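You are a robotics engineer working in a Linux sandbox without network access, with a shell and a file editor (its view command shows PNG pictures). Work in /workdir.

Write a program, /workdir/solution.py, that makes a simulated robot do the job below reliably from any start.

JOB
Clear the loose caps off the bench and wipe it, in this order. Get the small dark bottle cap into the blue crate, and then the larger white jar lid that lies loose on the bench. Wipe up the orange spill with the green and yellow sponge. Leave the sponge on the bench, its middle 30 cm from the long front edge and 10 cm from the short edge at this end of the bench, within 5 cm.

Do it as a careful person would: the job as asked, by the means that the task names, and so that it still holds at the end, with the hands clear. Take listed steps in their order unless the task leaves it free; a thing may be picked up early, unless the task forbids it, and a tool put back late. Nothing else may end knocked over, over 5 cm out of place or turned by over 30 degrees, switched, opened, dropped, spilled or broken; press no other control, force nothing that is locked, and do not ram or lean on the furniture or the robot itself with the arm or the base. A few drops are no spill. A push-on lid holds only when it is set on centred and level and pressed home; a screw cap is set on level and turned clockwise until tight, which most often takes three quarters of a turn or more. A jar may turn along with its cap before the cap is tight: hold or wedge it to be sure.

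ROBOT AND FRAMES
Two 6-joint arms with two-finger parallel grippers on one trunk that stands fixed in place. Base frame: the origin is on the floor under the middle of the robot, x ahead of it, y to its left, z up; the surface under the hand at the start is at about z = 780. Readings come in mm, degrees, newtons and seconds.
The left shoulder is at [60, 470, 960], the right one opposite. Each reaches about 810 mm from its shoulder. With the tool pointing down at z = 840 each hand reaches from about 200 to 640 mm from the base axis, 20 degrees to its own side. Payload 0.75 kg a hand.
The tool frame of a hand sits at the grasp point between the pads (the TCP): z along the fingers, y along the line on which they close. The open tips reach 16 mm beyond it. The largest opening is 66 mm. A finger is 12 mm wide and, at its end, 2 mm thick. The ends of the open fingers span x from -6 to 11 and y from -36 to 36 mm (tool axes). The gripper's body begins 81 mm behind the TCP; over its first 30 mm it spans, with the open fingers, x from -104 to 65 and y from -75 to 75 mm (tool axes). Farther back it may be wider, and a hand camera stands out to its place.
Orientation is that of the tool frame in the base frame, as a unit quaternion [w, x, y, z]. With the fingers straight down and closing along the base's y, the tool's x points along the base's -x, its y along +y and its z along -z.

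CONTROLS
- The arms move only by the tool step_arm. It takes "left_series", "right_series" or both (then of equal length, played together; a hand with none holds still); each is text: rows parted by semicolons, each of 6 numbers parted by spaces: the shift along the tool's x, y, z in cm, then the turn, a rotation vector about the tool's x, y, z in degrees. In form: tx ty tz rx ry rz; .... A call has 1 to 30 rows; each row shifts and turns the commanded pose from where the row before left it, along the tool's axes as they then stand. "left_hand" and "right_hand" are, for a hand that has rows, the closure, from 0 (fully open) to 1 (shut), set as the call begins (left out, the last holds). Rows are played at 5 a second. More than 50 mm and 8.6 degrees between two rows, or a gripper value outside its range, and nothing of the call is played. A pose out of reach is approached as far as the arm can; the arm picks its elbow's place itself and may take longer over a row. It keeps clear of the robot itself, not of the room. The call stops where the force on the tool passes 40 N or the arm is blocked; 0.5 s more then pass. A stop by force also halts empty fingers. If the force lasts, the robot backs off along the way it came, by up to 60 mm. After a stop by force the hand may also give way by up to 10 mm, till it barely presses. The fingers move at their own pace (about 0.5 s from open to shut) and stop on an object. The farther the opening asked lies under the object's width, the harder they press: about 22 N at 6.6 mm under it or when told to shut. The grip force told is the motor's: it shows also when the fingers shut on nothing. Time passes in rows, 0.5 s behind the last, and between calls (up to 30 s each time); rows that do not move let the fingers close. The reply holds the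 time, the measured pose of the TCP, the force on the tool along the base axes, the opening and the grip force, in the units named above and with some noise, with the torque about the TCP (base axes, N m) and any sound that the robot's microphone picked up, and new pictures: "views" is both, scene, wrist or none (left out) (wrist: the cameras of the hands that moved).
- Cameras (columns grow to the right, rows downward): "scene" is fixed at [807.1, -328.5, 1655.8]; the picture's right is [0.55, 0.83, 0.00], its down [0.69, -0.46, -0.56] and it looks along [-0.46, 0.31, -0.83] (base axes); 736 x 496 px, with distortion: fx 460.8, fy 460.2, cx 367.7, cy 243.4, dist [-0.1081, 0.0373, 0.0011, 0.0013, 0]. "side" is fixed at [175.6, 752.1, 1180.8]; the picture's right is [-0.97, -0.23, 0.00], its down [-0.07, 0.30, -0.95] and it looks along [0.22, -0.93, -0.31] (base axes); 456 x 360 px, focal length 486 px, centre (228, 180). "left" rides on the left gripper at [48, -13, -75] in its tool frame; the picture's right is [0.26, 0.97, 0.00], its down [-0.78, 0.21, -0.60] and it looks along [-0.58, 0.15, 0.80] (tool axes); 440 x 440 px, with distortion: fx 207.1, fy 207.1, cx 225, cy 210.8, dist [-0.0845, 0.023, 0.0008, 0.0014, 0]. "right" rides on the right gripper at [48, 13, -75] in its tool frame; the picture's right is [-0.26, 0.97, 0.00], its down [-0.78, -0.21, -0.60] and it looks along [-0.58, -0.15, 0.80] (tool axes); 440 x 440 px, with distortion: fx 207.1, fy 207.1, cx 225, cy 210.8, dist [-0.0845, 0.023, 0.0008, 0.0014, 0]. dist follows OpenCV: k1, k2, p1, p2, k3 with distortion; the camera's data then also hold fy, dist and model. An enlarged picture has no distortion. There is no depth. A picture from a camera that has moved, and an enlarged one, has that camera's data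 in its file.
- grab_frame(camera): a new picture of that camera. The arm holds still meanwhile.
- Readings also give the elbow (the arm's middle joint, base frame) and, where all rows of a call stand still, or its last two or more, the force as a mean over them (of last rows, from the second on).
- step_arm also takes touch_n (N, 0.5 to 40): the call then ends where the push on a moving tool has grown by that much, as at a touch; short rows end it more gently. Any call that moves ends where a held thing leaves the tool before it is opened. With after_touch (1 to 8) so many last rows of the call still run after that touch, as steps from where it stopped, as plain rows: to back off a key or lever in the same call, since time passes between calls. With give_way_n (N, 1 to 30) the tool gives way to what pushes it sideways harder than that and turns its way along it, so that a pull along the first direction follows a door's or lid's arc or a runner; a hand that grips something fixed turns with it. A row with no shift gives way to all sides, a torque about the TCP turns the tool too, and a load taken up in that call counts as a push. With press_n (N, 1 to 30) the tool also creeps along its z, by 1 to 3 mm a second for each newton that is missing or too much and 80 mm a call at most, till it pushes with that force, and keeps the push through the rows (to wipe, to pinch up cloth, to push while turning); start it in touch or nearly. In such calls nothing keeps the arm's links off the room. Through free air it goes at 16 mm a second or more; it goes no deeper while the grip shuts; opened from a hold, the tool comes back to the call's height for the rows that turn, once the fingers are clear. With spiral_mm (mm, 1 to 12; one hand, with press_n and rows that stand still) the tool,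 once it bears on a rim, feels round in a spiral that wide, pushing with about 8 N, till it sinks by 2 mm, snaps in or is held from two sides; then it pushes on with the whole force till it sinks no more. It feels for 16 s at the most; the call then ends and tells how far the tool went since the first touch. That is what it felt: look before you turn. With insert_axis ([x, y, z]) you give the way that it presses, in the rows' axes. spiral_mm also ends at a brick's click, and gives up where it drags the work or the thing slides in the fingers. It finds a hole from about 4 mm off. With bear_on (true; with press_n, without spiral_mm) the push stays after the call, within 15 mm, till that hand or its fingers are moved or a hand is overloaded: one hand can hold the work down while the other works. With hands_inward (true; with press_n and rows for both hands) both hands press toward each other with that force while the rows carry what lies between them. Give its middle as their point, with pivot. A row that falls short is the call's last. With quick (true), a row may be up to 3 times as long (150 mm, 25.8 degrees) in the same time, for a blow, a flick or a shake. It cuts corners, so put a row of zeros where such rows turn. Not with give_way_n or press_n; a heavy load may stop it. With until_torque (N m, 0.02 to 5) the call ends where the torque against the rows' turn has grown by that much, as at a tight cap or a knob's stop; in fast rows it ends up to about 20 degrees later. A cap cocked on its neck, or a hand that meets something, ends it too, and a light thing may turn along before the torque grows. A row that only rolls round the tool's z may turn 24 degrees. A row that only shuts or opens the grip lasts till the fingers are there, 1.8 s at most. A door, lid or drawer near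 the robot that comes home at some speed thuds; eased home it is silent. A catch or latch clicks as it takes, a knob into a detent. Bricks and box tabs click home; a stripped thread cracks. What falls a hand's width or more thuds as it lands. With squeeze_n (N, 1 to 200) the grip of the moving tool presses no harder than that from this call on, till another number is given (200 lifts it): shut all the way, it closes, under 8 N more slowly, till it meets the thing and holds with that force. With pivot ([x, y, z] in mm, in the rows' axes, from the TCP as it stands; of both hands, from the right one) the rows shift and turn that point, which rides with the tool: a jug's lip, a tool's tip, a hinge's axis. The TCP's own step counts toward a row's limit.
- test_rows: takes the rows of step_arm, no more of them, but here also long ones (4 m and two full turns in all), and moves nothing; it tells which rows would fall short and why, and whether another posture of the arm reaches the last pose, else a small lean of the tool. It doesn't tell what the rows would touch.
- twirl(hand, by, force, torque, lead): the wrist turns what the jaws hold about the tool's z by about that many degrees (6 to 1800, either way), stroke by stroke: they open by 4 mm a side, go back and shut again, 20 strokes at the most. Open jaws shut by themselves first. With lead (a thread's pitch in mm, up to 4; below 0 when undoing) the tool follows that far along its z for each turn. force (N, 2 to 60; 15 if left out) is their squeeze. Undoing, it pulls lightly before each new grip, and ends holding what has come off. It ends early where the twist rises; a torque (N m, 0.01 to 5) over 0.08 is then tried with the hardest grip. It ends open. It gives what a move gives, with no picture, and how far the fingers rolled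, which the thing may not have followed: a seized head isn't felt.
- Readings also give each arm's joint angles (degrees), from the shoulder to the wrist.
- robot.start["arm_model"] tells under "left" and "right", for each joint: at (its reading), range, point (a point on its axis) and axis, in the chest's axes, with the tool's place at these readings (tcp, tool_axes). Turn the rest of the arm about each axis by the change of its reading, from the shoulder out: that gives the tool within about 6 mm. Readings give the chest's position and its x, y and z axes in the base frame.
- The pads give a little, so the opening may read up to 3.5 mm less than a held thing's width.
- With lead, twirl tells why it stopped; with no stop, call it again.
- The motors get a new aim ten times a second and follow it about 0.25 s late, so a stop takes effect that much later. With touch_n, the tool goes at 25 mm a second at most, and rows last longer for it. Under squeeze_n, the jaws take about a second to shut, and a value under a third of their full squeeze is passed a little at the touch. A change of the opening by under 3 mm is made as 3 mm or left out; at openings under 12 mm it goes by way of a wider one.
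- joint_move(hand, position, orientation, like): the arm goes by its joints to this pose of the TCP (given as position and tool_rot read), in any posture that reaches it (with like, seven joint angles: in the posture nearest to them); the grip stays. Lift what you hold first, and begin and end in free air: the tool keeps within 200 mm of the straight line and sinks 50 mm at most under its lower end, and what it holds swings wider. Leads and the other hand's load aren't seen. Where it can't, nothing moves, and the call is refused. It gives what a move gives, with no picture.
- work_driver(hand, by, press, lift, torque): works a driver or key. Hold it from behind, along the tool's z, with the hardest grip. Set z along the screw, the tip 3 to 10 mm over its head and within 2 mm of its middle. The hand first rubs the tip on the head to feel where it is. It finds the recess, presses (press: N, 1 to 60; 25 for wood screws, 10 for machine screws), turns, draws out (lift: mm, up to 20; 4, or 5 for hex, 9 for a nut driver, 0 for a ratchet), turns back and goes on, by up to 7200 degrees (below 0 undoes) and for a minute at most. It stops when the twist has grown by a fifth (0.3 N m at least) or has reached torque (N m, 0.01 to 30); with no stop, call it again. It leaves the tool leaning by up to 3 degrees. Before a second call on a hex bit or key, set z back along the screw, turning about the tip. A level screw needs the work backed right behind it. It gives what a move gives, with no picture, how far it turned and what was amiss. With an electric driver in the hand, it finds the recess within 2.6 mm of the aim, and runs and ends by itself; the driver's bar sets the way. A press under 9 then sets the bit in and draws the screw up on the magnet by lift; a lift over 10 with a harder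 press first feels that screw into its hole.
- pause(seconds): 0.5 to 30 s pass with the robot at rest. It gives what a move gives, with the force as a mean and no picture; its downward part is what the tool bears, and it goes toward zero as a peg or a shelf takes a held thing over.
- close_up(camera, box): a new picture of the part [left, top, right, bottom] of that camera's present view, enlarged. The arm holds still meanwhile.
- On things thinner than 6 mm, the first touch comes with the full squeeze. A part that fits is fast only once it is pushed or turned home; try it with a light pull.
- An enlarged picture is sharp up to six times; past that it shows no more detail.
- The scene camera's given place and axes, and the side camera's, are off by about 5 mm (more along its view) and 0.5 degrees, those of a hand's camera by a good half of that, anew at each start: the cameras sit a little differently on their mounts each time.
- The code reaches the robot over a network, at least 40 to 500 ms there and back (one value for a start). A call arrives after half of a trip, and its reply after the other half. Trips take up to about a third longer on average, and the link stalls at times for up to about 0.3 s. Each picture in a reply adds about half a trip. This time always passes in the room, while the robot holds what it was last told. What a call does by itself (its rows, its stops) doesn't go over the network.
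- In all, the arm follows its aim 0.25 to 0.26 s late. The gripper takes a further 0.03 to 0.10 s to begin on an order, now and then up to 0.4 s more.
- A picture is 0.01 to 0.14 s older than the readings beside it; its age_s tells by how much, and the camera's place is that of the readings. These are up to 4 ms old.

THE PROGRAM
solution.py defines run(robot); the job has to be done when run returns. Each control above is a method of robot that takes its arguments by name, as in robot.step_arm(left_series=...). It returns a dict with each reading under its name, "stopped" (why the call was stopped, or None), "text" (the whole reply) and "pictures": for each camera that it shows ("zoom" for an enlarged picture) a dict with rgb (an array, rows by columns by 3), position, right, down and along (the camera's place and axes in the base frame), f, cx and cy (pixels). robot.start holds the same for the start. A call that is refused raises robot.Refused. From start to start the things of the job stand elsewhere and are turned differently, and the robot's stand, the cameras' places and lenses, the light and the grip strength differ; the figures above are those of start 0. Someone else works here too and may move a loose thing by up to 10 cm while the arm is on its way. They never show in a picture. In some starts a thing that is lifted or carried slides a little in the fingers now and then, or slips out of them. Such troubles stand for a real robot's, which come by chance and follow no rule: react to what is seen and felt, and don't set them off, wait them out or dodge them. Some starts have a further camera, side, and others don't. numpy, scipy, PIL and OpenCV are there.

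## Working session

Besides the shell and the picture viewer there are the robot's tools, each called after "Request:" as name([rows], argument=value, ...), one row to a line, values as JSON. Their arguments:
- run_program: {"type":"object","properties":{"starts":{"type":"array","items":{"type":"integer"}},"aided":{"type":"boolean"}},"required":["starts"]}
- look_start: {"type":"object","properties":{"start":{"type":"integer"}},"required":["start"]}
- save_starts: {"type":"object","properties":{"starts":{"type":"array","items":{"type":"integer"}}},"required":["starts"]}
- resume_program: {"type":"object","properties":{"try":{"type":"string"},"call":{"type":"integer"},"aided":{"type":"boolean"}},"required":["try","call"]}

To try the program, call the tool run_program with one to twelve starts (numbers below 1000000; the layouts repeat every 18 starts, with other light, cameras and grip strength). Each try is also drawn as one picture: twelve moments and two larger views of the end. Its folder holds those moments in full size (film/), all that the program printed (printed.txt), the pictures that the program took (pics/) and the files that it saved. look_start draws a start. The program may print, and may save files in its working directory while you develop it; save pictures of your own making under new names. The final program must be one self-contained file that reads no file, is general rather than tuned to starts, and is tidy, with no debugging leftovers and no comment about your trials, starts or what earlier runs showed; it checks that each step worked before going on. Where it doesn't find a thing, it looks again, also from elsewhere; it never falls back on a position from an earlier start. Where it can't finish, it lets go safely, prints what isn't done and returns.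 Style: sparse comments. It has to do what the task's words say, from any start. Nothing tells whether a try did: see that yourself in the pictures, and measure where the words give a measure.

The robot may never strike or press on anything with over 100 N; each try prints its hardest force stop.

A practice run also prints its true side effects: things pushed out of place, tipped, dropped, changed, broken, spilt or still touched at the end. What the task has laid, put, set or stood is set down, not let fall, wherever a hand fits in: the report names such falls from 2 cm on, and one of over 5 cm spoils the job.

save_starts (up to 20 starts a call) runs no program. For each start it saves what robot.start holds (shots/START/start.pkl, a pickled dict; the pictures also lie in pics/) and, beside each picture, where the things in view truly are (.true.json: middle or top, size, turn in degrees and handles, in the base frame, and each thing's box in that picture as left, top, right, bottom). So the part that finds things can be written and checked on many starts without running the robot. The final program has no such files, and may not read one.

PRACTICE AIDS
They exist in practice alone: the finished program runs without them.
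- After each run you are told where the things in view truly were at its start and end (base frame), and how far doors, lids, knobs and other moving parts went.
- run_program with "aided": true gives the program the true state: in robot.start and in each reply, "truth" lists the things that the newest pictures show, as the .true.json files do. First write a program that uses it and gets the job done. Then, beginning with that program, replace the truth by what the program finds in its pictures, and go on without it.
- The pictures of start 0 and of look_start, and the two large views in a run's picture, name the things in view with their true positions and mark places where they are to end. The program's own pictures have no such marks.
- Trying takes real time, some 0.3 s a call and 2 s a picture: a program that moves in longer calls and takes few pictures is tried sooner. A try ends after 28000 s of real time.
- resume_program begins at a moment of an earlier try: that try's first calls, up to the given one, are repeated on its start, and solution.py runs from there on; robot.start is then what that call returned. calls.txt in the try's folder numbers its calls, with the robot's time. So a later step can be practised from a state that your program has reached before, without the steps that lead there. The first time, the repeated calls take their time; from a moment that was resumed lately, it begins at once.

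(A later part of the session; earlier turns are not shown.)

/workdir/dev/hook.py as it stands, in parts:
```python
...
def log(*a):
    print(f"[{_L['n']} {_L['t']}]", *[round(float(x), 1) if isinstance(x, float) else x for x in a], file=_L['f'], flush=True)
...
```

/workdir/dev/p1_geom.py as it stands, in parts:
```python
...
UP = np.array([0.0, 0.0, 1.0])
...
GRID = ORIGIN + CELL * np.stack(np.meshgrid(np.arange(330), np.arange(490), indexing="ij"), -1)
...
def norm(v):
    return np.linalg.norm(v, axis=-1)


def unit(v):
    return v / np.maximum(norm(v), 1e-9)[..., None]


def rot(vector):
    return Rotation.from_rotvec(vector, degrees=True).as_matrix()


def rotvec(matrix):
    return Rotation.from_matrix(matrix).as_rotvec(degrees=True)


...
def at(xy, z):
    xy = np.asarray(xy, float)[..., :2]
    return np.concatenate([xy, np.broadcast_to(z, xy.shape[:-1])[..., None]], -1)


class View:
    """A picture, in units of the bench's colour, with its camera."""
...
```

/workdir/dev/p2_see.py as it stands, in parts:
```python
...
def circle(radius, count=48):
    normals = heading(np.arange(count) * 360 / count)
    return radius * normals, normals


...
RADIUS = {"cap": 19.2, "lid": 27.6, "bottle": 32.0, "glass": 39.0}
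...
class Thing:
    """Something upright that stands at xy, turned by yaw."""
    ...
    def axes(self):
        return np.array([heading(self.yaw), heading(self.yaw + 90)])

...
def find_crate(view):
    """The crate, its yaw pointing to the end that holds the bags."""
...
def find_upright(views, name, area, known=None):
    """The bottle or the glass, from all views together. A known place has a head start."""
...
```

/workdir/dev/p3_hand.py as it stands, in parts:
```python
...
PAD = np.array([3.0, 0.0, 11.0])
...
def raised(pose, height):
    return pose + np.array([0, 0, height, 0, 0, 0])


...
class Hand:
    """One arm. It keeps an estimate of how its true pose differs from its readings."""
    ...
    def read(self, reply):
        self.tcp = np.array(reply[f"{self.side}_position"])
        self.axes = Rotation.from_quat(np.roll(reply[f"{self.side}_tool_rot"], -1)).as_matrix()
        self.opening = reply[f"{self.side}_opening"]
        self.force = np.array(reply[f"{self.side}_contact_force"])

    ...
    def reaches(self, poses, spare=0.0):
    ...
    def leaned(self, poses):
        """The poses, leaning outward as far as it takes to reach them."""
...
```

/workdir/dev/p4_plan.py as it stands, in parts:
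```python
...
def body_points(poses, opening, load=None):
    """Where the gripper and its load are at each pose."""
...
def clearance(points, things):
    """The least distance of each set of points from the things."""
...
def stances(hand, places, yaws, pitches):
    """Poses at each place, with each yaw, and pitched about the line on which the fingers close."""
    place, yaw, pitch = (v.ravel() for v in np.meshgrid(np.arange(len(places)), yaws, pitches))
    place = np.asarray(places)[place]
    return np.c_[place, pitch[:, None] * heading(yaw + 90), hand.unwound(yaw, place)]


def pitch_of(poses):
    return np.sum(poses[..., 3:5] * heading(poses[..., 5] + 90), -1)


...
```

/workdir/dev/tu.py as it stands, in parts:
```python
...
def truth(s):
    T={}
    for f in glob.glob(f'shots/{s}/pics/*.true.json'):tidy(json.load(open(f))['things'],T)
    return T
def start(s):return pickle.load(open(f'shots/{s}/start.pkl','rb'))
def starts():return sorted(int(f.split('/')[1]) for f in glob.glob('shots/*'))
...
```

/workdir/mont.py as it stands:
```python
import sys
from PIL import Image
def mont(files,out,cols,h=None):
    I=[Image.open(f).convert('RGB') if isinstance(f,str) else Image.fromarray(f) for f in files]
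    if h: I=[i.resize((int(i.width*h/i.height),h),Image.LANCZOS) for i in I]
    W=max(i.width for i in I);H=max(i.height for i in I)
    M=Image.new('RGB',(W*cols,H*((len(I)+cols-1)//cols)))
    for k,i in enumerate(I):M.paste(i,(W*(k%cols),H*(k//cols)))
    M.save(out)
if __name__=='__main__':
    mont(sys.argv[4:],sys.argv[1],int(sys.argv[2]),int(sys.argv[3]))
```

```bash
cd /workdir && cat > dev/t_fric.py <<'E'
import sys;sys.path[:0]=['dev','.']
from tu import *
from p3_hand import *
def jac(h,tcp,axes):
    wrist=tcp-h.links[2]*axes[:,2]-h.shoulder
    upper,fore,_=h.links
    span,out=norm(wrist),unit(at(wrist,0))
    rise=np.arcsin(wrist[2]/span)+np.arccos(np.clip((upper**2+span**2-fore**2)/(2*upper*span),-1,1))
    elbow=upper*(np.cos(rise)*out+np.sin(rise)*UP)
    forearm=unit(wrist-elbow);hinge=unit(np.cross(forearm,axes[:,2]));n=np.cross(UP,out)
    A=np.array([UP,n,n,forearm,hinge,axes[:,2]]);P=np.array([0*UP,0*UP,elbow,wrist,wrist,wrist])
    return np.c_[np.radians(np.cross(A,tcp-h.shoulder-P)),A].T
class R:pass
for f in sys.argv[1:]:
  L=pickle.load(open(f+'/log.pkl','rb'));r=R();r.start=L[0][2]
  for s in('right','left'):
    h=Hand(r,s);tcp,axes=h.aim;print(f,s);sl=np.zeros(6)
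    for i,(n,k,rep) in enumerate(L):
        if n=='step_arm' and k.get(s+'_series'):
            rows=np.array([[float(v) for v in x.split()] for x in k[s+'_series'].split(';')]);tot=0
            for row in rows:
                t2,a2=tcp+axes@row[:3]*10,axes@rot(row[3:])
                dq=np.linalg.solve(jac(h,tcp,axes),np.r_[t2-tcp,rotvec(a2@axes.T)]);tcp,axes=t2,a2;sl=np.clip(sl+dq,-1.5,1.5)
            h.read(rep)
            e=np.linalg.solve(jac(h,tcp,axes),np.r_[tcp-h.tcp,rotvec(axes@h.axes.T)])
            if np.abs(rows).max()>0 or len(rows)==1:print(i,len(rows),' '.join(f'{v:5.2f}' for v in e),'|',' '.join(f'{v:4.1f}' for v in sl))
            if rep['stopped'] or 'out of reach' in rep['text']:tcp,axes=h.tcp,h.axes;print('reset')
E
python dev/t_fric.py runs/005_start0; ls runs/003_start1 runs/004_start8 | head -30 | tr '\n' ' '
```

```text
runs/005_start0 right
2 24 -0.02  0.76 -0.12 -0.04  0.12 -0.01 | -0.7  1.5  0.1 -1.5  1.5  1.5
4 1  0.00  0.65  0.01 -0.05 -0.01  0.02 | -0.7  1.5  0.1 -1.5  1.5  1.5
5 8  0.17  0.58  0.56 -0.02 -0.24  0.32 | -0.6  1.5  1.5 -1.5 -1.5  1.5
6 1  0.15  0.60  0.39 -0.02 -0.09  0.28 | -0.6  1.5  1.5 -1.5 -1.5  1.5
7 9  0.15  0.71  0.23 -0.09 -0.07  0.06 | -0.4  1.5  1.5 -1.5 -1.5  1.5
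8 1  0.14  0.74  0.08 -0.09  0.05  0.03 | -0.4  1.5  1.5 -1.5 -1.5  1.5
9 2  0.12  0.68  0.31 -0.12 -0.05  0.18 | -0.4  1.5  1.5 -1.5 -1.5  1.5
10 1  0.08  0.68  0.20 -0.01  0.03  0.10 | -0.4  1.5  1.5 -1.5 -1.5  1.5
11 6  0.09  0.79  0.13 -0.04  0.18  0.17 | -0.5  1.5  1.5 -1.5 -1.5  1.5
12 3  0.08  0.62  0.53 -0.07 -0.16  0.20 | -0.5  1.5  1.5 -1.5 -1.5  1.5
13 1  0.08  0.63  0.43 -0.06 -0.07  0.19 | -0.5  1.5  1.5 -1.5 -1.5  1.5
15 5  0.07 -1.36 -0.36  0.02  0.15 -0.09 | -0.5 -0.5  0.8 -1.4  1.1  1.2
16 1  0.08 -1.39 -0.04  0.03 -0.03 -0.05 | -0.5 -0.5  0.8 -1.4  1.1  1.2
17 30 -0.04 -1.85  0.62 -0.02 -0.38 -0.07 | -1.5 -1.5  1.5  1.5 -1.5 -1.5
18 30  0.06 -1.42  0.45 -0.09 -0.11  0.10 | -1.5 -1.5  1.5  1.5 -1.5 -1.5
19 3  0.05 -1.05  0.11 -0.35  0.05 -0.11 | -1.5 -1.5  1.5  1.5 -1.5 -1.5
20 1  0.07 -1.03  0.11 -0.35  0.03 -0.10 | -1.5 -1.5  1.5  1.5 -1.5 -1.5
21 12  0.03  1.04  0.11 -0.28  0.02  0.27 | -1.5  1.5  1.5  1.5 -1.5 -1.5
22 4  0.01  0.95  0.22 -0.29 -0.00  0.27 | -1.5  1.5  1.5  1.5 -1.5 -1.5
23 4  0.07  1.30  0.28 -0.37 -0.18  0.37 | -1.5  1.5  1.5  1.5 -1.5 -1.5
25 7  0.15 -1.54 -0.32 -0.55  0.15  0.80 | -1.5 -1.5  0.6  1.0  1.5 -0.7
26 6  0.14 -1.34 -0.64 -0.49  0.45  0.59 | -1.5 -1.5 -1.5  0.2  1.5  0.6
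27 1  0.14 -1.33 -0.53 -0.49  0.34  0.57 | -1.5 -1.5 -1.5  0.2  1.5  0.6
28 26  0.13  0.49 -0.11 -0.44 -0.55  0.43 |  1.5  1.5 -1.5 -1.5 -1.5  1.5
31 1  0.10  0.56 -0.35 -0.13 -0.07 -0.01 |  1.5  1.5 -1.5 -1.5 -1.5  1.5
32 8  0.03  0.26  0.09 -0.15 -0.51  0.27 |  1.5  1.5 -1.4 -1.5 -1.5  1.5
33 1  0.04  0.34 -0.05 -0.18 -0.24  0.18 |  1.5  1.5 -1.4 -1.5 -1.5  1.5
34 7 -0.05  0.40  0.17 -0.33 -0.41  0.24 |  1.4  1.5 -1.5 -1.4 -1.5  1.0
35 1 -0.04  0.43  0.10 -0.35 -0.30  0.10 |  1.4  1.5 -1.5 -1.4 -1.5  1.0
36 3 -0.04  0.73  0.18 -0.19  0.02  0.14 |  1.2  1.5 -0.9 -1.4 -1.5  1.3
37 1 -0.03  0.65  0.23 -0.19  0.02  0.03 |  1.2  1.5 -0.9 -1.4 -1.5  1.3
38 2  0.03  0.53  0.04 -0.28  0.13 -0.08 |  1.2  1.3  0.9 -1.5 -1.4  1.5
39 1  0.02  0.18  0.36 -0.21 -0.19 -0.02 |  1.2  1.3  0.9 -1.5 -1.4  1.5
40 3  0.11  0.39 -0.19 -0.31 -0.25  0.08 |  1.3  1.5 -0.2 -1.5 -1.3  1.5
41 3  0.12  0.41 -0.17 -0.13 -0.06 -0.14 |  1.4  1.5 -1.5 -1.4 -0.9  1.3
42 1  0.12  0.32 -0.00 -0.13 -0.01 -0.16 |  1.4  1.5 -1.5 -1.4 -0.9  1.3
44 5  0.09 -1.82  0.25 -0.00  0.19 -0.26 |  1.4 -0.7 -1.4 -1.0  0.6  0.0
45 1  0.06 -1.62 -0.11 -0.06  0.17 -0.31 |  1.4 -0.7 -1.4 -1.0  0.6  0.0
46 30  0.08 -1.36  0.37 -0.20  0.37  0.02 | -1.5 -1.5  1.5  1.5 -0.6 -1.5
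47 3  0.18  0.54  0.16 -0.31 -0.16  0.18 | -1.5  0.2  1.5  1.5 -1.5 -1.5
48 1  0.16  0.49  0.13 -0.24 -0.17  0.14 | -1.5  0.2  1.5  1.5 -1.5 -1.5
49 12  0.16  1.03  0.25 -0.56 -0.24  0.86 | -1.5  1.5  1.5  1.4 -1.5 -0.4
50 5  0.10  1.33  0.49 -1.05 -0.32  0.70 | -1.5  1.5  1.5  1.4 -1.5 -0.6
51 6 -0.24  2.02  0.75 -0.93 -0.22  0.88 | -1.5  1.5  1.5  1.4 -1.5 -0.8
53 7 -0.09 -1.31 -0.38 -0.26  0.10  0.10 | -1.5 -1.5  0.6  1.4  1.5 -0.8
54 6  0.02 -1.21 -0.65 -0.23  0.28  0.01 | -1.5 -1.5 -1.5  1.4  1.5 -0.8
55 1  0.01 -1.11 -0.69 -0.19  0.38 -0.02 | -1.5 -1.5 -1.5  1.4  1.5 -0.8
56 30  0.44 -0.67  0.17 -0.53  0.24  0.68 | -1.5 -1.5  1.5  1.4  0.3  1.5
57 8  0.67 -0.51  0.07 -0.62  0.35  0.88 | -1.5 -1.5  1.5  1.4  1.5  1.5
runs/005_start0 left
1 13 -0.13 -0.38  0.15  0.43  0.28 -0.07 |  1.5 -1.5  1.5  1.5 -0.7  1.5
58 24 -0.28  0.66  0.52  0.23 -0.23 -0.37 | -1.5  1.5  1.5  1.4 -1.5  0.1
60 1 -0.27  0.59  0.45  0.35 -0.21 -0.29 | -1.5  1.5  1.5  1.4 -1.5  0.1
61 7 -0.26  0.85  0.31  0.31 -0.36 -0.43 | -1.5  1.5  1.5  1.5 -1.5 -1.3
62 1 -0.25  0.84  0.21  0.30 -0.25 -0.57 | -1.5  1.5  1.5  1.5 -1.5 -1.3
63 9 -0.01  0.47  0.63 -0.00 -0.62  0.50 | -1.5  1.5  1.5  1.4 -1.5 -0.1
64 1  0.01  0.48  0.50 -0.01 -0.38  0.53 | -1.5  1.5  1.5  1.4 -1.5 -0.1
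65 2 -0.01  0.81  0.30  0.14 -0.15 -0.02 | -1.3  1.5  1.5  1.2 -1.5  0.6
66 1 -0.02  0.80  0.23  0.14 -0.06 -0.02 | -1.3  1.5  1.5  1.2 -1.5  0.6
67 8  0.03  0.74  0.35  0.21 -0.13 -0.16 | -1.3  1.5  1.5  1.3 -1.5  0.4
68 5  0.06  0.64  0.43  0.37 -0.21 -0.40 | -1.2  1.5  1.5  1.4 -1.5  0.3
69 1  0.06  0.64  0.35  0.36 -0.13 -0.39 | -1.2  1.5  1.5  1.4 -1.5  0.3
71 5  0.05 -1.44 -0.32  0.15  0.08 -0.09 | -1.2 -1.2  0.9  1.2  1.5  0.7
72 1  0.01 -1.27 -0.22  0.17  0.05 -0.14 | -1.2 -1.2  0.9  1.2  1.5  0.7
73 9  0.11  0.40 -0.16 -0.07 -0.16  0.59 | -1.1  1.5 -1.5  0.0  1.5  1.5
74 4  0.10  0.40 -0.07 -0.06 -0.61  0.40 | -1.1  1.5 -1.5  0.1  0.1  1.4
75 2  0.07  0.87  0.31  0.07 -0.76  0.27 | -1.1  1.5 -1.2  0.1 -1.5  1.3
76 13 -0.65  0.71  0.19 -0.54 -0.28 -0.27 | -1.5  1.5 -1.5 -0.2  1.5 -1.5
77 4  0.29  0.74 -0.00 -0.15 -0.31  0.35 | -0.4  1.5 -1.5 -0.3  1.5 -0.1
78 13  1.25  0.14  1.07  0.88 -0.45  0.18 |  1.5 -1.5  1.5  0.0 -1.5  1.5
79 4  0.30  0.81 -0.17  0.45 -0.23  0.25 |  1.5  1.5 -1.5 -0.1  1.5  1.5
80 13 -0.58  0.80 -0.22 -0.25  0.02 -0.24 | -1.5  1.5 -1.5 -0.4  1.5 -1.5
81 13  1.25 -0.01  1.20  0.85 -0.45  0.16 |  1.5 -1.5  1.5 -0.1 -1.5  1.5
82 4  0.20  0.03  1.24  0.34 -0.08 -0.37 |  0.9 -1.5  1.5  0.0 -1.5  0.6
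83 13 -0.57  0.56  0.23 -0.39 -0.18 -0.27 | -1.5  1.5 -1.5 -0.3  1.5 -1.5
84 4 -0.69 -0.20  1.45 -0.33 -0.07 -0.39 | -1.5 -1.5  1.5 -0.2 -1.5 -1.5
85 13  1.14  0.10  1.07  0.91 -0.40 -0.01 |  1.5 -1.5  1.5  0.2 -1.5  1.5
86 1  1.10  0.12  1.03  0.91 -0.38 -0.04 |  1.5 -1.5  1.5  0.2 -1.5  1.5
87 7  0.11 -1.81 -0.05  0.25 -0.07  0.08 |  1.5 -1.5  0.5  0.0  1.5  1.5
88 12  0.12  0.38 -0.33  0.03  0.07 -0.28 |  1.5  1.5 -1.5 -1.5  1.5 -1.5
89 1  0.12  0.35 -0.27  0.03  0.04 -0.29 |  1.5  1.5 -1.5 -1.5  1.5 -1.5
90 4  0.16  0.40  0.39  0.04 -0.30 -0.22 |  1.5  1.5 -0.1 -1.5 -0.8 -1.3
91 6  0.15  0.48  0.82  0.17 -0.49 -0.10 |  1.5  1.5  1.5 -1.5 -1.5 -1.2
93 7  0.14 -2.28 -0.17  0.19 -0.07  0.06 |  1.5 -0.8 -0.1 -1.5  1.5 -1.3
94 6 -0.00 -2.34  0.37  0.39 -0.39 -0.09 |  1.5 -1.5 -0.9 -1.4  1.5 -1.5
95 1 -0.01 -2.32  0.39  0.39 -0.44 -0.09 |  1.5 -1.5 -0.9 -1.4  1.5 -1.5
96 30 -0.09 -0.70  0.54  0.50  0.11 -0.48 |  1.5 -1.5  1.5  1.5  0.8 -1.5
97 2 -0.07 -0.47  0.33  0.40  0.24 -0.29 |  1.5 -1.5  1.5  1.5  1.5 -1.5
runs/003_start1: calls.txt film film.png log.pkl pics printed.txt solution.py  runs/004_start8: calls.txt film film.png log.pkl out.txt pics printed.txt solution.py 
```

```bash
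cd /workdir && python dev/t_fric.py runs/002_start0 runs/003_start1 runs/003_start11 runs/003_start15 runs/003_start8 2>&1 | awk '/^runs/{printf "\n%s %s: ", $1,$2} /^[0-9]/{ if ($11>=1.4||$11<=-1.4) printf "%s%s ", ($11>0?"v":"^"), $4} /Error/{print}'
```

```text
KeyError: 2
```

```bash
cd /workdir && python - <<'E'
import pickle
for f in ['002_start0','003_start1','004_start8']:
    L=pickle.load(open(f'runs/{f}/log.pkl','rb'))
    print(f,type(L),len(L),type(L[0]),len(L[0]), [type(x) for x in L[1]] if isinstance(L[1],tuple) else list(L[1])[:30])
E
head -c 900 runs/003_start1/calls.txt
```

```text
002_start0 <class 'list'> 50 <class 'dict'> 24 ['stopped', 'text', 't', 'left_position', 'left_tool_rot', 'left_contact_force', 'left_mean force', 'left_moment', 'left_opening', 'left_grip_force', 'left_joint angles', 'left_elbow', 'right_position', 'right_tool_rot', 'right_contact_force', 'right_mean force', 'right_moment', 'right_opening', 'right_grip_force', 'right_joint angles', 'right_elbow', "left joints allow a turn about the tool's z of", 'chest position', 'chest axes', 'truth', 'pictures']
003_start1 <class 'list'> 37 <class 'dict'> 24 ['stopped', 'text', 't', 'left_position', 'left_tool_rot', 'left_contact_force', 'left_moment', 'left_opening', 'left_grip_force', 'left_joint angles', 'left_elbow', 'right_position', 'right_tool_rot', 'right_contact_force', 'right_moment', 'right_opening', 'right_grip_force', 'right_joint angles', 'right_elbow', "left joints allow a turn about the tool's z of", 'chest position', 'chest axes', 'truth', 'pictures', 'cmd', 'tag']
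004_start8 <class 'list'> 50 <class 'dict'> 24 ['stopped', 'text', 't', 'left_position', 'left_tool_rot', 'left_contact_force', 'left_moment', 'left_opening', 'left_grip_force', 'left_joint angles', 'left_elbow', 'right_position', 'right_tool_rot', 'right_contact_force', 'right_moment', 'right_opening', 'right_grip_force', 'right_joint angles', 'right_elbow', "right joints allow a turn about the tool's z of", 'chest position', 'chest axes', 'truth', 'pictures', 'cmd', 'tag']
1 2.0 s step_arm
2 4.3 s step_arm
3 7.1 s step_arm
4 11.3 s step_arm
5 14.1 s step_arm
6 16.9 s step_arm
7 19.5 s step_arm
8 20.5 s step_arm
9 21.5 s step_arm
10 24.2 s step_arm
11 26.6 s step_arm
12 29.0 s step_arm
13 31.3 s step_arm
14 33.0 s step_arm
15 35.9 s step_arm
16 38.7 s step_arm
17 42.9 s step_arm
18 45.7 s step_arm
19 48.5 s step_arm
20 51.5 s step_arm
21 53.5 s step_arm
22 55.3 s step_arm
23 57.5 s step_arm
24 57.8 s close_up
25 60.2 s step_arm
26 60.4 s close_up
27 62.8 s step_arm
28 63.1 s close_up
29 67.7 s step_arm
30 68.0 s close_up
31 70.3 s step_arm
32 70.6 s close_up
33 72.0 s step_arm
34 72.2 s close_up
35 73.4 s step_arm
36 73.6 s close_up
```

```bash
cd /workdir && cat > /tmp/f2.py <<'E'
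import sys;sys.path[:0]=['dev','.']
sys.argv=sys.argv[:1]
from t_fric import *
for f in ['003_start1','003_start11','003_start15','003_start8']:
    L=pickle.load(open(f'runs/{f}/log.pkl','rb'));r=R();r.start=L[0];H={s:Hand(r,s) for s in('left','right')}
    print(f,end=': ')
    for rep in L[1:]:
        if 'cmd' not in rep:continue
        c=rep['cmd']
        if f=='003_start1' and rep is L[1]:print(c)
        s=[x for x in c if isinstance(x,str)]
        arr=[np.array(x) for x in c if not isinstance(x,str)]
        tcp,axes=arr[0],arr[1]
        s=min(H,key=lambda s:norm(np.array(rep[s+'_position'])-tcp));h=H[s];h.read(rep)
        e=np.linalg.solve(jac(h,tcp,axes),np.r_[tcp-h.tcp,rotvec(axes@h.axes.T)])
        print(f'{s[0]}{e[1]:.1f}',end=' ')
    print()
E
python /tmp/f2.py
```

```text
003_start1: ('left', array([ 300.,  380., 1100.]), array([[-1.,  0.,  0.],
       [ 0.,  1.,  0.],
       [ 0.,  0., -1.]]))
l-1.1 r0.9 r0.5 r0.3 r0.3 r-0.0 r18923979951873864.0 r1641202510188822784.0 r-37.2 r26.7 r54.3 r25.7 r-22.0 r-49.8 l0.5 l0.3 l0.4 l-0.0 l-0.1 l-30.3 l15.1 l11.3 l-22.3 l-22.4 l-22.4 l-22.8 l-22.6 l-25.3 l-29.1 
003_start11: l-0.6 r0.0 r-0.2 r-0.2 r-0.1 r-0.2 r-63700535715294984.0 r164102266075527328.0 r27112803841426248.0 r7.0 r23.8 r6.9 r-35.6 r-18.4 l-0.0 l-0.1 l-0.1 l-0.1 l-0.2 l-24.0 l11.6 l9.7 l-20.6 l-20.7 l-20.8 l-21.0 l-21.0 l-23.2 l-27.1 
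003_start15: l-1.1 r8756405540474362.0 r8627197953099463.0 r9132821682507244.0 r9333831811495140.0 r8563117117202219.0 r84124946295811280.0 r94556654201446192.0 r-28.0 r66.5 r-650646257261632128.0 r50.6 r-7.6 r-43.1 l0.0 l-0.0 l0.2 l-0.0 l-0.0 l-30.3 l-1.6 l12.5 l-19.9 l-20.0 l-20.1 l-20.2 l-20.4 l-22.8 l-25.0 
003_start8: l-0.8 r1.1 r0.4 r0.3 r0.3 r0.0 r481288491116196096.0 r-121757625232476624.0 r-37.9 r26.6 r53.6 r26.1 r-21.7 r-49.8 l0.2 l0.2 l0.1 l0.1 l0.1 l-27.1 l14.0 l10.4 l-21.0 l-21.2 l-21.2 l-21.4 l-21.4 l-23.9 l-27.6 
```

```bash
cd /workdir && cat > dev/t_plan.py <<'E'
import sys;sys.path[:0]=['dev','.']
from tu import *
from p4_plan import *
class R:pass
def world(s):
    r=R();r.start=start(s);T=truth(s)
    W={n:Thing(n,T[n][0][:2],T[n][1]) for n in T if n!='bench'}
    c=find_crate(View(r.start['pictures']['scene']));W['crate']=c
    return r,W,T
if __name__=='__main__':
  for s in starts():
    r,W,T=world(s);H={k:Hand(r,k) for k in('left','right')}
    print(s,'crate',W['crate'].xy,round(W['crate'].yaw))
    for n in('cap','lid'):
        oth=[t for k,t in W.items() if k!=n and k!='cap'];line=f'   {n} {W[n].xy} '
        for k in('right','left'):
            P=stances(H[k],[at(W[n].xy,788)],np.arange(0,360,10),np.arange(-40,41,4));P=P[H[k].reaches(P,3)&H[k].reaches(H[k].leaned(raised(P,170)))]
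            if len(P):
                room=clearance(body_points(P,66),oth);p=np.abs(pitch_of(P))
                line+=k[0]+': '+' '.join(f'{room[p<=m+.1].max():3.0f}' if (p<=m+.1).any() else '  -' for m in(0,8,16,24,32,40))+'   '
        print(line)
    h=H['right'];c=W['crate'];spots=np.array([(a,b) for a in range(-108,30,12) for b in range(-60,61,15)]);line='   place '
    for p in(-32,-24,-16,-8,0,8,16,24,32):
        P=stances(h,at(spots@c.axes+c.xy,792),np.arange(0,360,22.5)+c.yaw,[p]);P=P[h.reaches(P,3)&h.reaches(h.leaned(raised(P,170)))]
        room=clearance(body_points(P,66),[c,W['bottle']]);k=room.argmax();l=(P[k,:2]-c.xy)@c.axes.T
        line+=f'{p}:{room[k]:.0f}@{l[0]:.0f},{l[1]:.0f},{(P[k,5]-c.yaw)%360:.0f} '
    print(line)
E
time python dev/t_plan.py
```

```text
0 crate [ 421.7 -222.6] 352
   cap [350. -20.] r:  16  28  40  47  47  47   l:  16  28  41  55  63  63   
   lid [490. -20.] r:   -   -   0  10  14  32   l:   -   -   -  49  49  56   Traceback (most recent call last):
  File "/workdir/dev/t_plan.py", line 25, in <module>
    room=clearance(body_points(P,66),[c,W['bottle']]);k=room.argmax();l=(P[k,:2]-c.xy)@c.axes.T
                                        ~^^^^^^^^^^
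KeyError: 'bottle'

real	0m0.704s
user	0m0.720s
sys	0m0.093s
```

```bash
cd /workdir && python - <<'E'
s=open('dev/t_plan.py').read()
s=s.replace("W['crate']=c\n","W['crate']=c\n    if 'bottle' not in W:W['bottle']=find_upright([View(r.start['pictures']['scene'])],'bottle',GRID[...,0]<800) or Thing('bottle',(900,-150))\n")
open('dev/t_plan.py','w').write(s)
E
time python dev/t_plan.py
```

```text
0 crate [ 421.7 -222.6] 352
   cap [350. -20.] r:  16  28  40  47  47  47   l:  16  28  41  55  63  63   
   lid [490. -20.] r:   -   -   0  10  14  32   l:   -   -   -  49  49  56   
   place -32:15@-12,0,0 -24:22@-108,0,180 -16:22@-96,-0,180 -8:25@-96,-0,180 0:20@-84,-0,180 8:12@-84,-0,180 16:7@-84,-15,180 24:2@-72,-60,68 32:-2@-24,-15,180 
1 crate [ 426.3 -212.3] 351
   cap [350. -20.] r:  16  26  36  36  36  36   l:  16  26  37  50  57  57   
   lid [490. -20.] r:   -   -  -5   3  13  21   l:   -   -   -  41  49  49   
   place -32:15@-12,0,0 -24:22@-108,-0,180 -16:22@-96,-0,180 -8:25@-96,-0,180 0:20@-84,-0,180 8:12@-84,-0,180 16:7@-84,-15,180 24:2@-72,-60,68 32:-2@-24,-15,180 
2 crate [ 481.7 -193.3] 354
   cap [400. -20.] r:  16  20  20  20  20  20   l:   -  24  34  42  42  42   
   lid [540. -20.] r:   -   -   - -26  -5  -5   l:   -   -   -   -  25  36   
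   place -32:15@-108,-0,180 -24:22@-108,-0,180 -16:22@-96,0,180 -8:25@-96,0,180 0:20@-84,-0,180 8:12@-84,-0,180 16:7@-84,-15,180 24:2@-72,-60,68 32:-2@-24,-15,180 
3 crate [ 421.9 -215.2] 181
   cap [350. -20.] r:  19  30  42  57  57  57   l:  19  30  43  58  75  76   
   lid [490. -20.] r:   -   -   0  11  13  25   l:   -   -   -  53  55  57   
   place -32:15@-12,-0,360 -24:22@-108,-0,180 -16:22@-96,-0,180 -8:25@-96,-0,180 0:20@-84,-0,180 8:12@-84,-0,180 16:7@-84,-15,180 24:2@-72,-60,68 32:-2@-24,-15,180 
4 crate [ 391.6 -263. ] 165
   cap [350. -70.] r:  16  26  37  49  49  49   l:   -   -  37  49  53  53   
   lid [490. -70.] r:   -  26  28  31  34  37   l:   -   -   -   -  54  60   
   place -32:15@-108,0,180 -24:22@-108,0,180 -16:22@-96,0,180 -8:25@-96,0,180 0:20@-84,0,180 8:12@-84,0,180 16:7@-84,-15,180 24:2@-72,-60,68 32:-2@-24,15,180 
5 crate [ 420.7 -220.6] 351
   cap [350. -20.] r:  16  27  37  37  37  37   l:  16  27  39  40  40  40   
   lid [490. -20.] r:   -   -  -1   8  12  30   l:   -   -   -  48  49  54   
   place -32:15@-108,-0,180 -24:22@-108,-0,180 -16:22@-96,0,180 -8:25@-96,0,180 0:20@-84,0,180 8:12@-84,0,180 16:7@-84,-15,180 24:2@-72,-60,68 32:-2@-24,-15,180 
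6 crate [ 482.4 -223.6] 360
   cap [400. -20.] r:  26  35  46  46  51  51   l:   -  38  51  64  77  77   
   lid [540. -20.] r:   -   -   - -12   3   3   l:   -   -   -   -  53  53   
   place -32:15@-12,-0,0 -24:22@-108,-0,180 -16:22@-96,0,180 -8:25@-96,0,180 0:20@-84,0,180 8:12@-84,0,180 16:7@-84,-15,180 24:2@-72,-60,67 32:-2@-24,-15,180 
7 crate [ 425.  -263.4] 351
   cap [350. -70.] r:  16  26  38  51  53  53   l:   -   -  38  51  58  58   
   lid [490. -70.] r:   -   4  12  23  28  32   l:   -   -   -   -  36  36   
   place -32:15@-12,0,0 -24:22@-108,0,180 -16:22@-96,0,180 -8:25@-96,0,180 0:20@-84,-0,180 8:12@-84,-0,180 16:7@-84,-15,180 24:2@-72,-60,67 32:-2@-24,-15,180 
8 crate [ 406.  -219.2] 351
   cap [350. -20.] r:  16  27  39  44  44  44   l:  16  27  40  54  67  67   
   lid [490. -20.] r:   -   -  -3   9   9  26   l:   -   -   -  42  48  55   
   place -32:15@-12,0,0 -24:22@-108,-0,180 -16:22@-96,-0,180 -8:25@-96,-0,180 0:20@-84,-0,180 8:12@-84,-0,180 16:7@-84,-15,180 24:2@-72,-60,68 32:-2@-24,15,180 
9 crate [ 402.4 -194.9] 6
   cap [350. -20.] r:  16  26  32  34  40  40   l:  16  26  36  38  44  47   
   lid [490. -20.] r:   -   - -38 -29 -26 -12   l:   -   -   -  10  24  29   
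   place -32:15@-12,0,0 -24:22@-108,0,180 -16:22@-96,0,180 -8:25@-96,0,180 0:20@-84,0,180 8:12@-84,0,180 16:7@-84,-15,180 24:2@-72,-60,68 32:-2@-24,-0,180 
10 crate [ 403.1 -174.2] 174
   cap [350.  30.] r:  19  19  19  19  19  21   l:  18  30  43  58  61  61   
   lid [490.  30.] r:   -   -   -   3   7  16   l:   -   -  53  53  64  67   
   place -32:15@-12,-0,360 -24:22@-108,0,180 -16:22@-96,0,180 -8:25@-96,0,180 0:20@-84,0,180 8:12@-84,0,180 16:7@-84,-15,180 24:2@-72,-60,68 32:-2@-24,-15,180 
11 crate [ 421.2 -205.5] 351
   cap [350. -20.] r:  16  26  34  34  34  34   l:  16  26  36  48  51  51   
   lid [490. -20.] r:   -   - -12  -4   7  15   l:   -   -   -  33  35  40   
   place -32:15@-12,-0,0 -24:22@-108,-0,180 -16:22@-96,-0,180 -8:25@-96,-0,180 0:20@-84,-0,180 8:12@-84,-0,180 16:7@-84,-15,180 24:2@-72,-60,68 32:-2@-24,15,180 
12 crate [ 388.6 -136.8] 180
   cap [350.  30.] r:  16  16  16  16  16  16   l:  16  24  35  46  47  47   
   lid [490.  30.] r:   -   -   -  -5  -4  -3   l:   -   -  34  40  40  40   
   place -32:15@-108,-0,180 -24:22@-108,-0,180 -16:22@-96,-0,180 -8:25@-96,-0,180 0:20@-84,-0,180 8:12@-84,-0,180 16:7@-84,-0,180 24:2@-72,-60,68 32:-2@-24,-0,180 
13 crate [ 431.9 -153.2] 189
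   cap [400.  30.] r:   -   5   5   7  11  15   l:  16  27  40  54  65  65   
   lid [540.  30.] r:   -   -   -   -   -  -5   l:   -   -   -  38  38  41   
   place -32:15@-108,-0,180 -24:22@-108,-0,180 -16:22@-96,-0,180 -8:25@-96,-0,180 0:20@-84,-0,180 8:10@-72,0,180 16:3@-60,-60,90 24:2@-72,-60,68 32:-3@-24,-60,135 
14 crate [ 402.7 -133.9] 185
   cap [350.  30.] r:  16  16  16  16  16  16   l:  16  24  34  45  45  45   
   lid [490.  30.] r:   -   -   -  -5  -5  -5   l:   -   -  30  33  33  33   
   place -32:15@-12,0,360 -24:22@-108,0,180 -16:22@-96,0,180 -8:25@-96,0,180 0:20@-84,0,180 8:12@-84,0,180 16:3@-60,-60,90 24:2@-72,-60,68 32:-3@-24,-60,135 
15 crate [ 419.2 -165. ] 351
   cap [350.  30.] r:  16  16  16  16  16  16   l:  16  27  39  52  61  61   
   lid [490.  30.] r:   -   -   - -11  -6   3   l:   -   -  34  42  43  49   
   place -32:15@-12,0,0 -24:22@-108,-0,180 -16:22@-96,-0,180 -8:25@-96,-0,180 0:20@-84,-0,180 8:12@-84,-0,180 16:7@-84,-15,180 24:2@-72,-60,68 32:-2@-24,-15,180 
16 crate [ 411.4 -191.4] 355
   cap [350. -20.] r:  16  24  29  29  29  29   l:  16  24  34  42  42  42   
   lid [490. -20.] r:   -   - -29 -22 -11   2   l:   -   -   -  20  33  35   
   place -32:15@-12,0,0 -24:22@-108,0,180 -16:22@-96,0,180 -8:25@-96,0,180 0:20@-84,-0,180 8:12@-84,-0,180 16:7@-84,-15,180 24:2@-72,-60,68 32:-2@-24,-15,180 
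17 crate [ 371.4 -219. ] 173
   cap [350. -20.] r:  17  29  42  49  49  49   l:  16  29  42  57  70  70   
   lid [490. -20.] r:   -   -  14  26  26  35   l:   -   -   -  55  63  67   
   place -32:15@-12,0,360 -24:22@-108,0,180 -16:22@-96,0,180 -8:25@-96,0,180 0:20@-84,0,180 8:12@-84,0,180 16:7@-84,-15,180 24:2@-72,-60,68 32:-2@-24,-15,180 
real	0m16.399s
user	0m15.527s
sys	0m1.557s
```

```bash
cd /workdir && cat > /tmp/p2.py <<'E'
import sys;sys.path[:0]=['dev','.']
from t_plan import *
for s in (0,13):
  r,W,T=world(s);h=Hand(r,'right');c=W['crate']
  for n,op in(('cap',50),('lid',66)):
    print(s,n)
    for b in range(-75,76,15):
        line=f'{b:4d} '
        for a in range(-120,1,12):
            P=stances(h,at(np.array([(a,b)])@c.axes+c.xy,792),np.arange(0,360,15)+c.yaw,np.arange(-28,13,4));P=P[h.reaches(P,3)&h.reaches(h.leaned(raised(P,170)))]
            room=clearance(body_points(P,op,at(circle(RADIUS[n],16)[0],0)+PAD),[c]);k=room.argmax()
            line+=f'{room[k]:3.0f}/{pitch_of(P[k]):3.0f}/{(P[k,5]-c.yaw+1)%360-1:3.0f} ' if room[k]>5 else '     .      '
        print(line)
E
python /tmp/p2.py; python - <<'E'
from mont import mont
mont(['runs/005_start0/pics/028_right.png','runs/005_start0/pics/037_right.png','runs/005_start0/pics/066_right.png','runs/005_start0/pics/075_right.png','runs/005_start0/pics/043_right.png','runs/005_start0/pics/006_right.png'],'/tmp/m.png',3)
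E
```

```text
0 cap
 -75      .           .           .           .           .        6/-20/255   6/ -8/270   6/ -8/270      .           .           .      
 -60      .           .           .           .           .           .       12/  4/270   6/  8/270      .           .           .      
 -45      .           .           .           .           .           .       10/  0/255   8/-20/315      .           .           .      
 -30      .           .           .           .           .        5/  4/135  10/  4/240   8/-20/315  13/-24/330   9/-28/330      .      
 -15      .       13/-28/195  14/-20/195  12/-12/195  13/ -4/210  12/  4/150  13/ -4/330  14/-12/330  14/-24/330  13/-28/345      .      
   0      .       13/-28/180  23/-12/180  24/ -4/180  20/  0/165  14/  4/180  10/ -8/330  11/-16/330  12/-24/  0  13/-28/  0      .      
  15      .       13/-28/165  14/-20/165  14/-12/150  13/ -4/150  12/  4/210   7/  8/180   9/-20/ 45  10/-24/  0  13/-28/ 15      .      
  30      .        9/-28/150  13/-24/150   7/-16/150   7/ -8/135      .           .        8/-20/ 45  10/-24/ 30      .           .      
  45      .           .           .        7/-20/135      .           .           .        8/-20/ 45      .           .           .      
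  60      .           .           .           .           .           .           .           .           .           .           .      
  75      .           .           .           .           .           .           .           .           .           .           .      
0 lid
 -75      .           .           .           .           .           .           .           .           .           .           .      
 -60      .           .           .           .           .           .       10/  0/270      .           .           .           .      
 -45      .           .           .           .           .           .       10/  8/270   8/-20/315      .           .           .      
 -30      .           .           .           .           .        5/  4/135   7/-12/315   8/-20/315  13/-24/330   5/-28/330      .      
 -15      .        6/-28/180  14/-20/195  12/-12/195  13/ -4/210  12/  4/150  13/ -4/330  14/-12/330  14/-24/330   6/-28/  0      .      
   0      .        6/-28/180  16/-20/180  24/ -4/180  20/  0/165  14/  4/180  10/ -8/330  11/-16/330  12/-24/  0   6/-28/  0      .      
  15      .        6/-28/180  14/-20/165  14/-12/150  13/ -4/150  12/  4/210   7/  8/180   9/-20/ 45  10/-24/  0   6/-28/  0      .      
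  30      .        5/-28/150  13/-24/150   7/-16/150   7/ -8/135      .           .        8/-20/ 45  10/-24/ 30      .           .      
  45      .           .           .        7/-20/135      .           .           .        8/-20/ 45      .           .           .      
  60      .           .           .           .           .           .           .           .           .           .           .      
  75      .           .           .           .           .           .           .           .           .           .           .      
13 cap
 -75      .           .           .           .           .        6/-20/255   6/ -8/270   6/ -8/270      .           .           .      
 -60      .           .           .           .        7/-24/240   8/-20/240  12/  4/270   6/  0/270      .           .           .      
 -45      .           .           .       12/-24/225   6/-20/225  10/-12/240  10/  0/255   8/-20/315      .           .           .      
 -30      .        9/-28/210  13/-24/210   8/-24/225  11/-12/225   7/ -4/225  10/  0/240   8/-20/315  13/-24/330   9/-28/330      .      
 -15      .       13/-28/195  14/-20/195  14/-12/210  13/ -4/210  12/  4/150  13/ -4/330  14/-12/330  14/-24/330  13/-28/345      .      
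   0      .       13/-28/180  23/-12/180  24/ -4/180  20/  0/165  14/  4/180  10/ -8/330  11/-16/330   9/-24/345   9/-28/345      .      
  15      .       13/-28/165  14/-20/165  14/-12/150  13/ -4/150  12/  4/210   7/  8/180   6/-16/  0  10/-24/ -0  10/-28/  0      .      
  30      .        9/-28/150  13/-24/150   7/-16/150   7/ -8/135   5/  4/225      .           .           .           .           .      
  45      .           .           .        7/-20/135      .           .           .        8/-20/ 45      .           .           .      
  60      .           .           .           .           .           .           .           .           .           .           .      
  75      .           .           .           .           .           .           .           .           .           .           .      
13 lid
 -75      .           .           .           .           .           .           .           .           .           .           .      
 -60      .           .           .           .        7/-24/240   7/-20/240  10/  0/270      .           .           .           .      
 -45      .           .           .       12/-24/225   6/-20/225  10/-12/240  10/  8/270   8/-20/315      .           .           .      
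 -30      .        5/-28/210  13/-24/210   8/-24/225  11/-12/225   7/ -4/225   7/-12/315   8/-20/315  13/-24/330   5/-28/330      .      
 -15      .        6/-28/180  14/-20/195  14/-12/210  13/ -4/210  12/  4/150  13/ -4/330  14/-12/330  14/-24/330   6/-28/345      .      
   0      .        6/-28/180  16/-20/180  24/ -4/180  20/  0/165  14/  4/180  10/ -8/330  11/-16/330   9/-24/345   6/-28/345      .      
  15      .        6/-28/180  14/-20/165  14/-12/150  13/ -4/150  12/  4/210   7/  8/180   6/-16/  0  10/-24/ -0   6/-28/  0      .      
  30      .        5/-28/150  13/-24/150   7/-16/150   7/ -8/135   5/  4/225      .           .           .           .           .      
  45      .           .           .        7/-20/135      .           .           .        8/-20/ 45      .           .           .      
  60      .           .           .           .           .           .           .           .           .           .           .      
  75      .           .           .           .           .           .           .           .           .           .           .      
```

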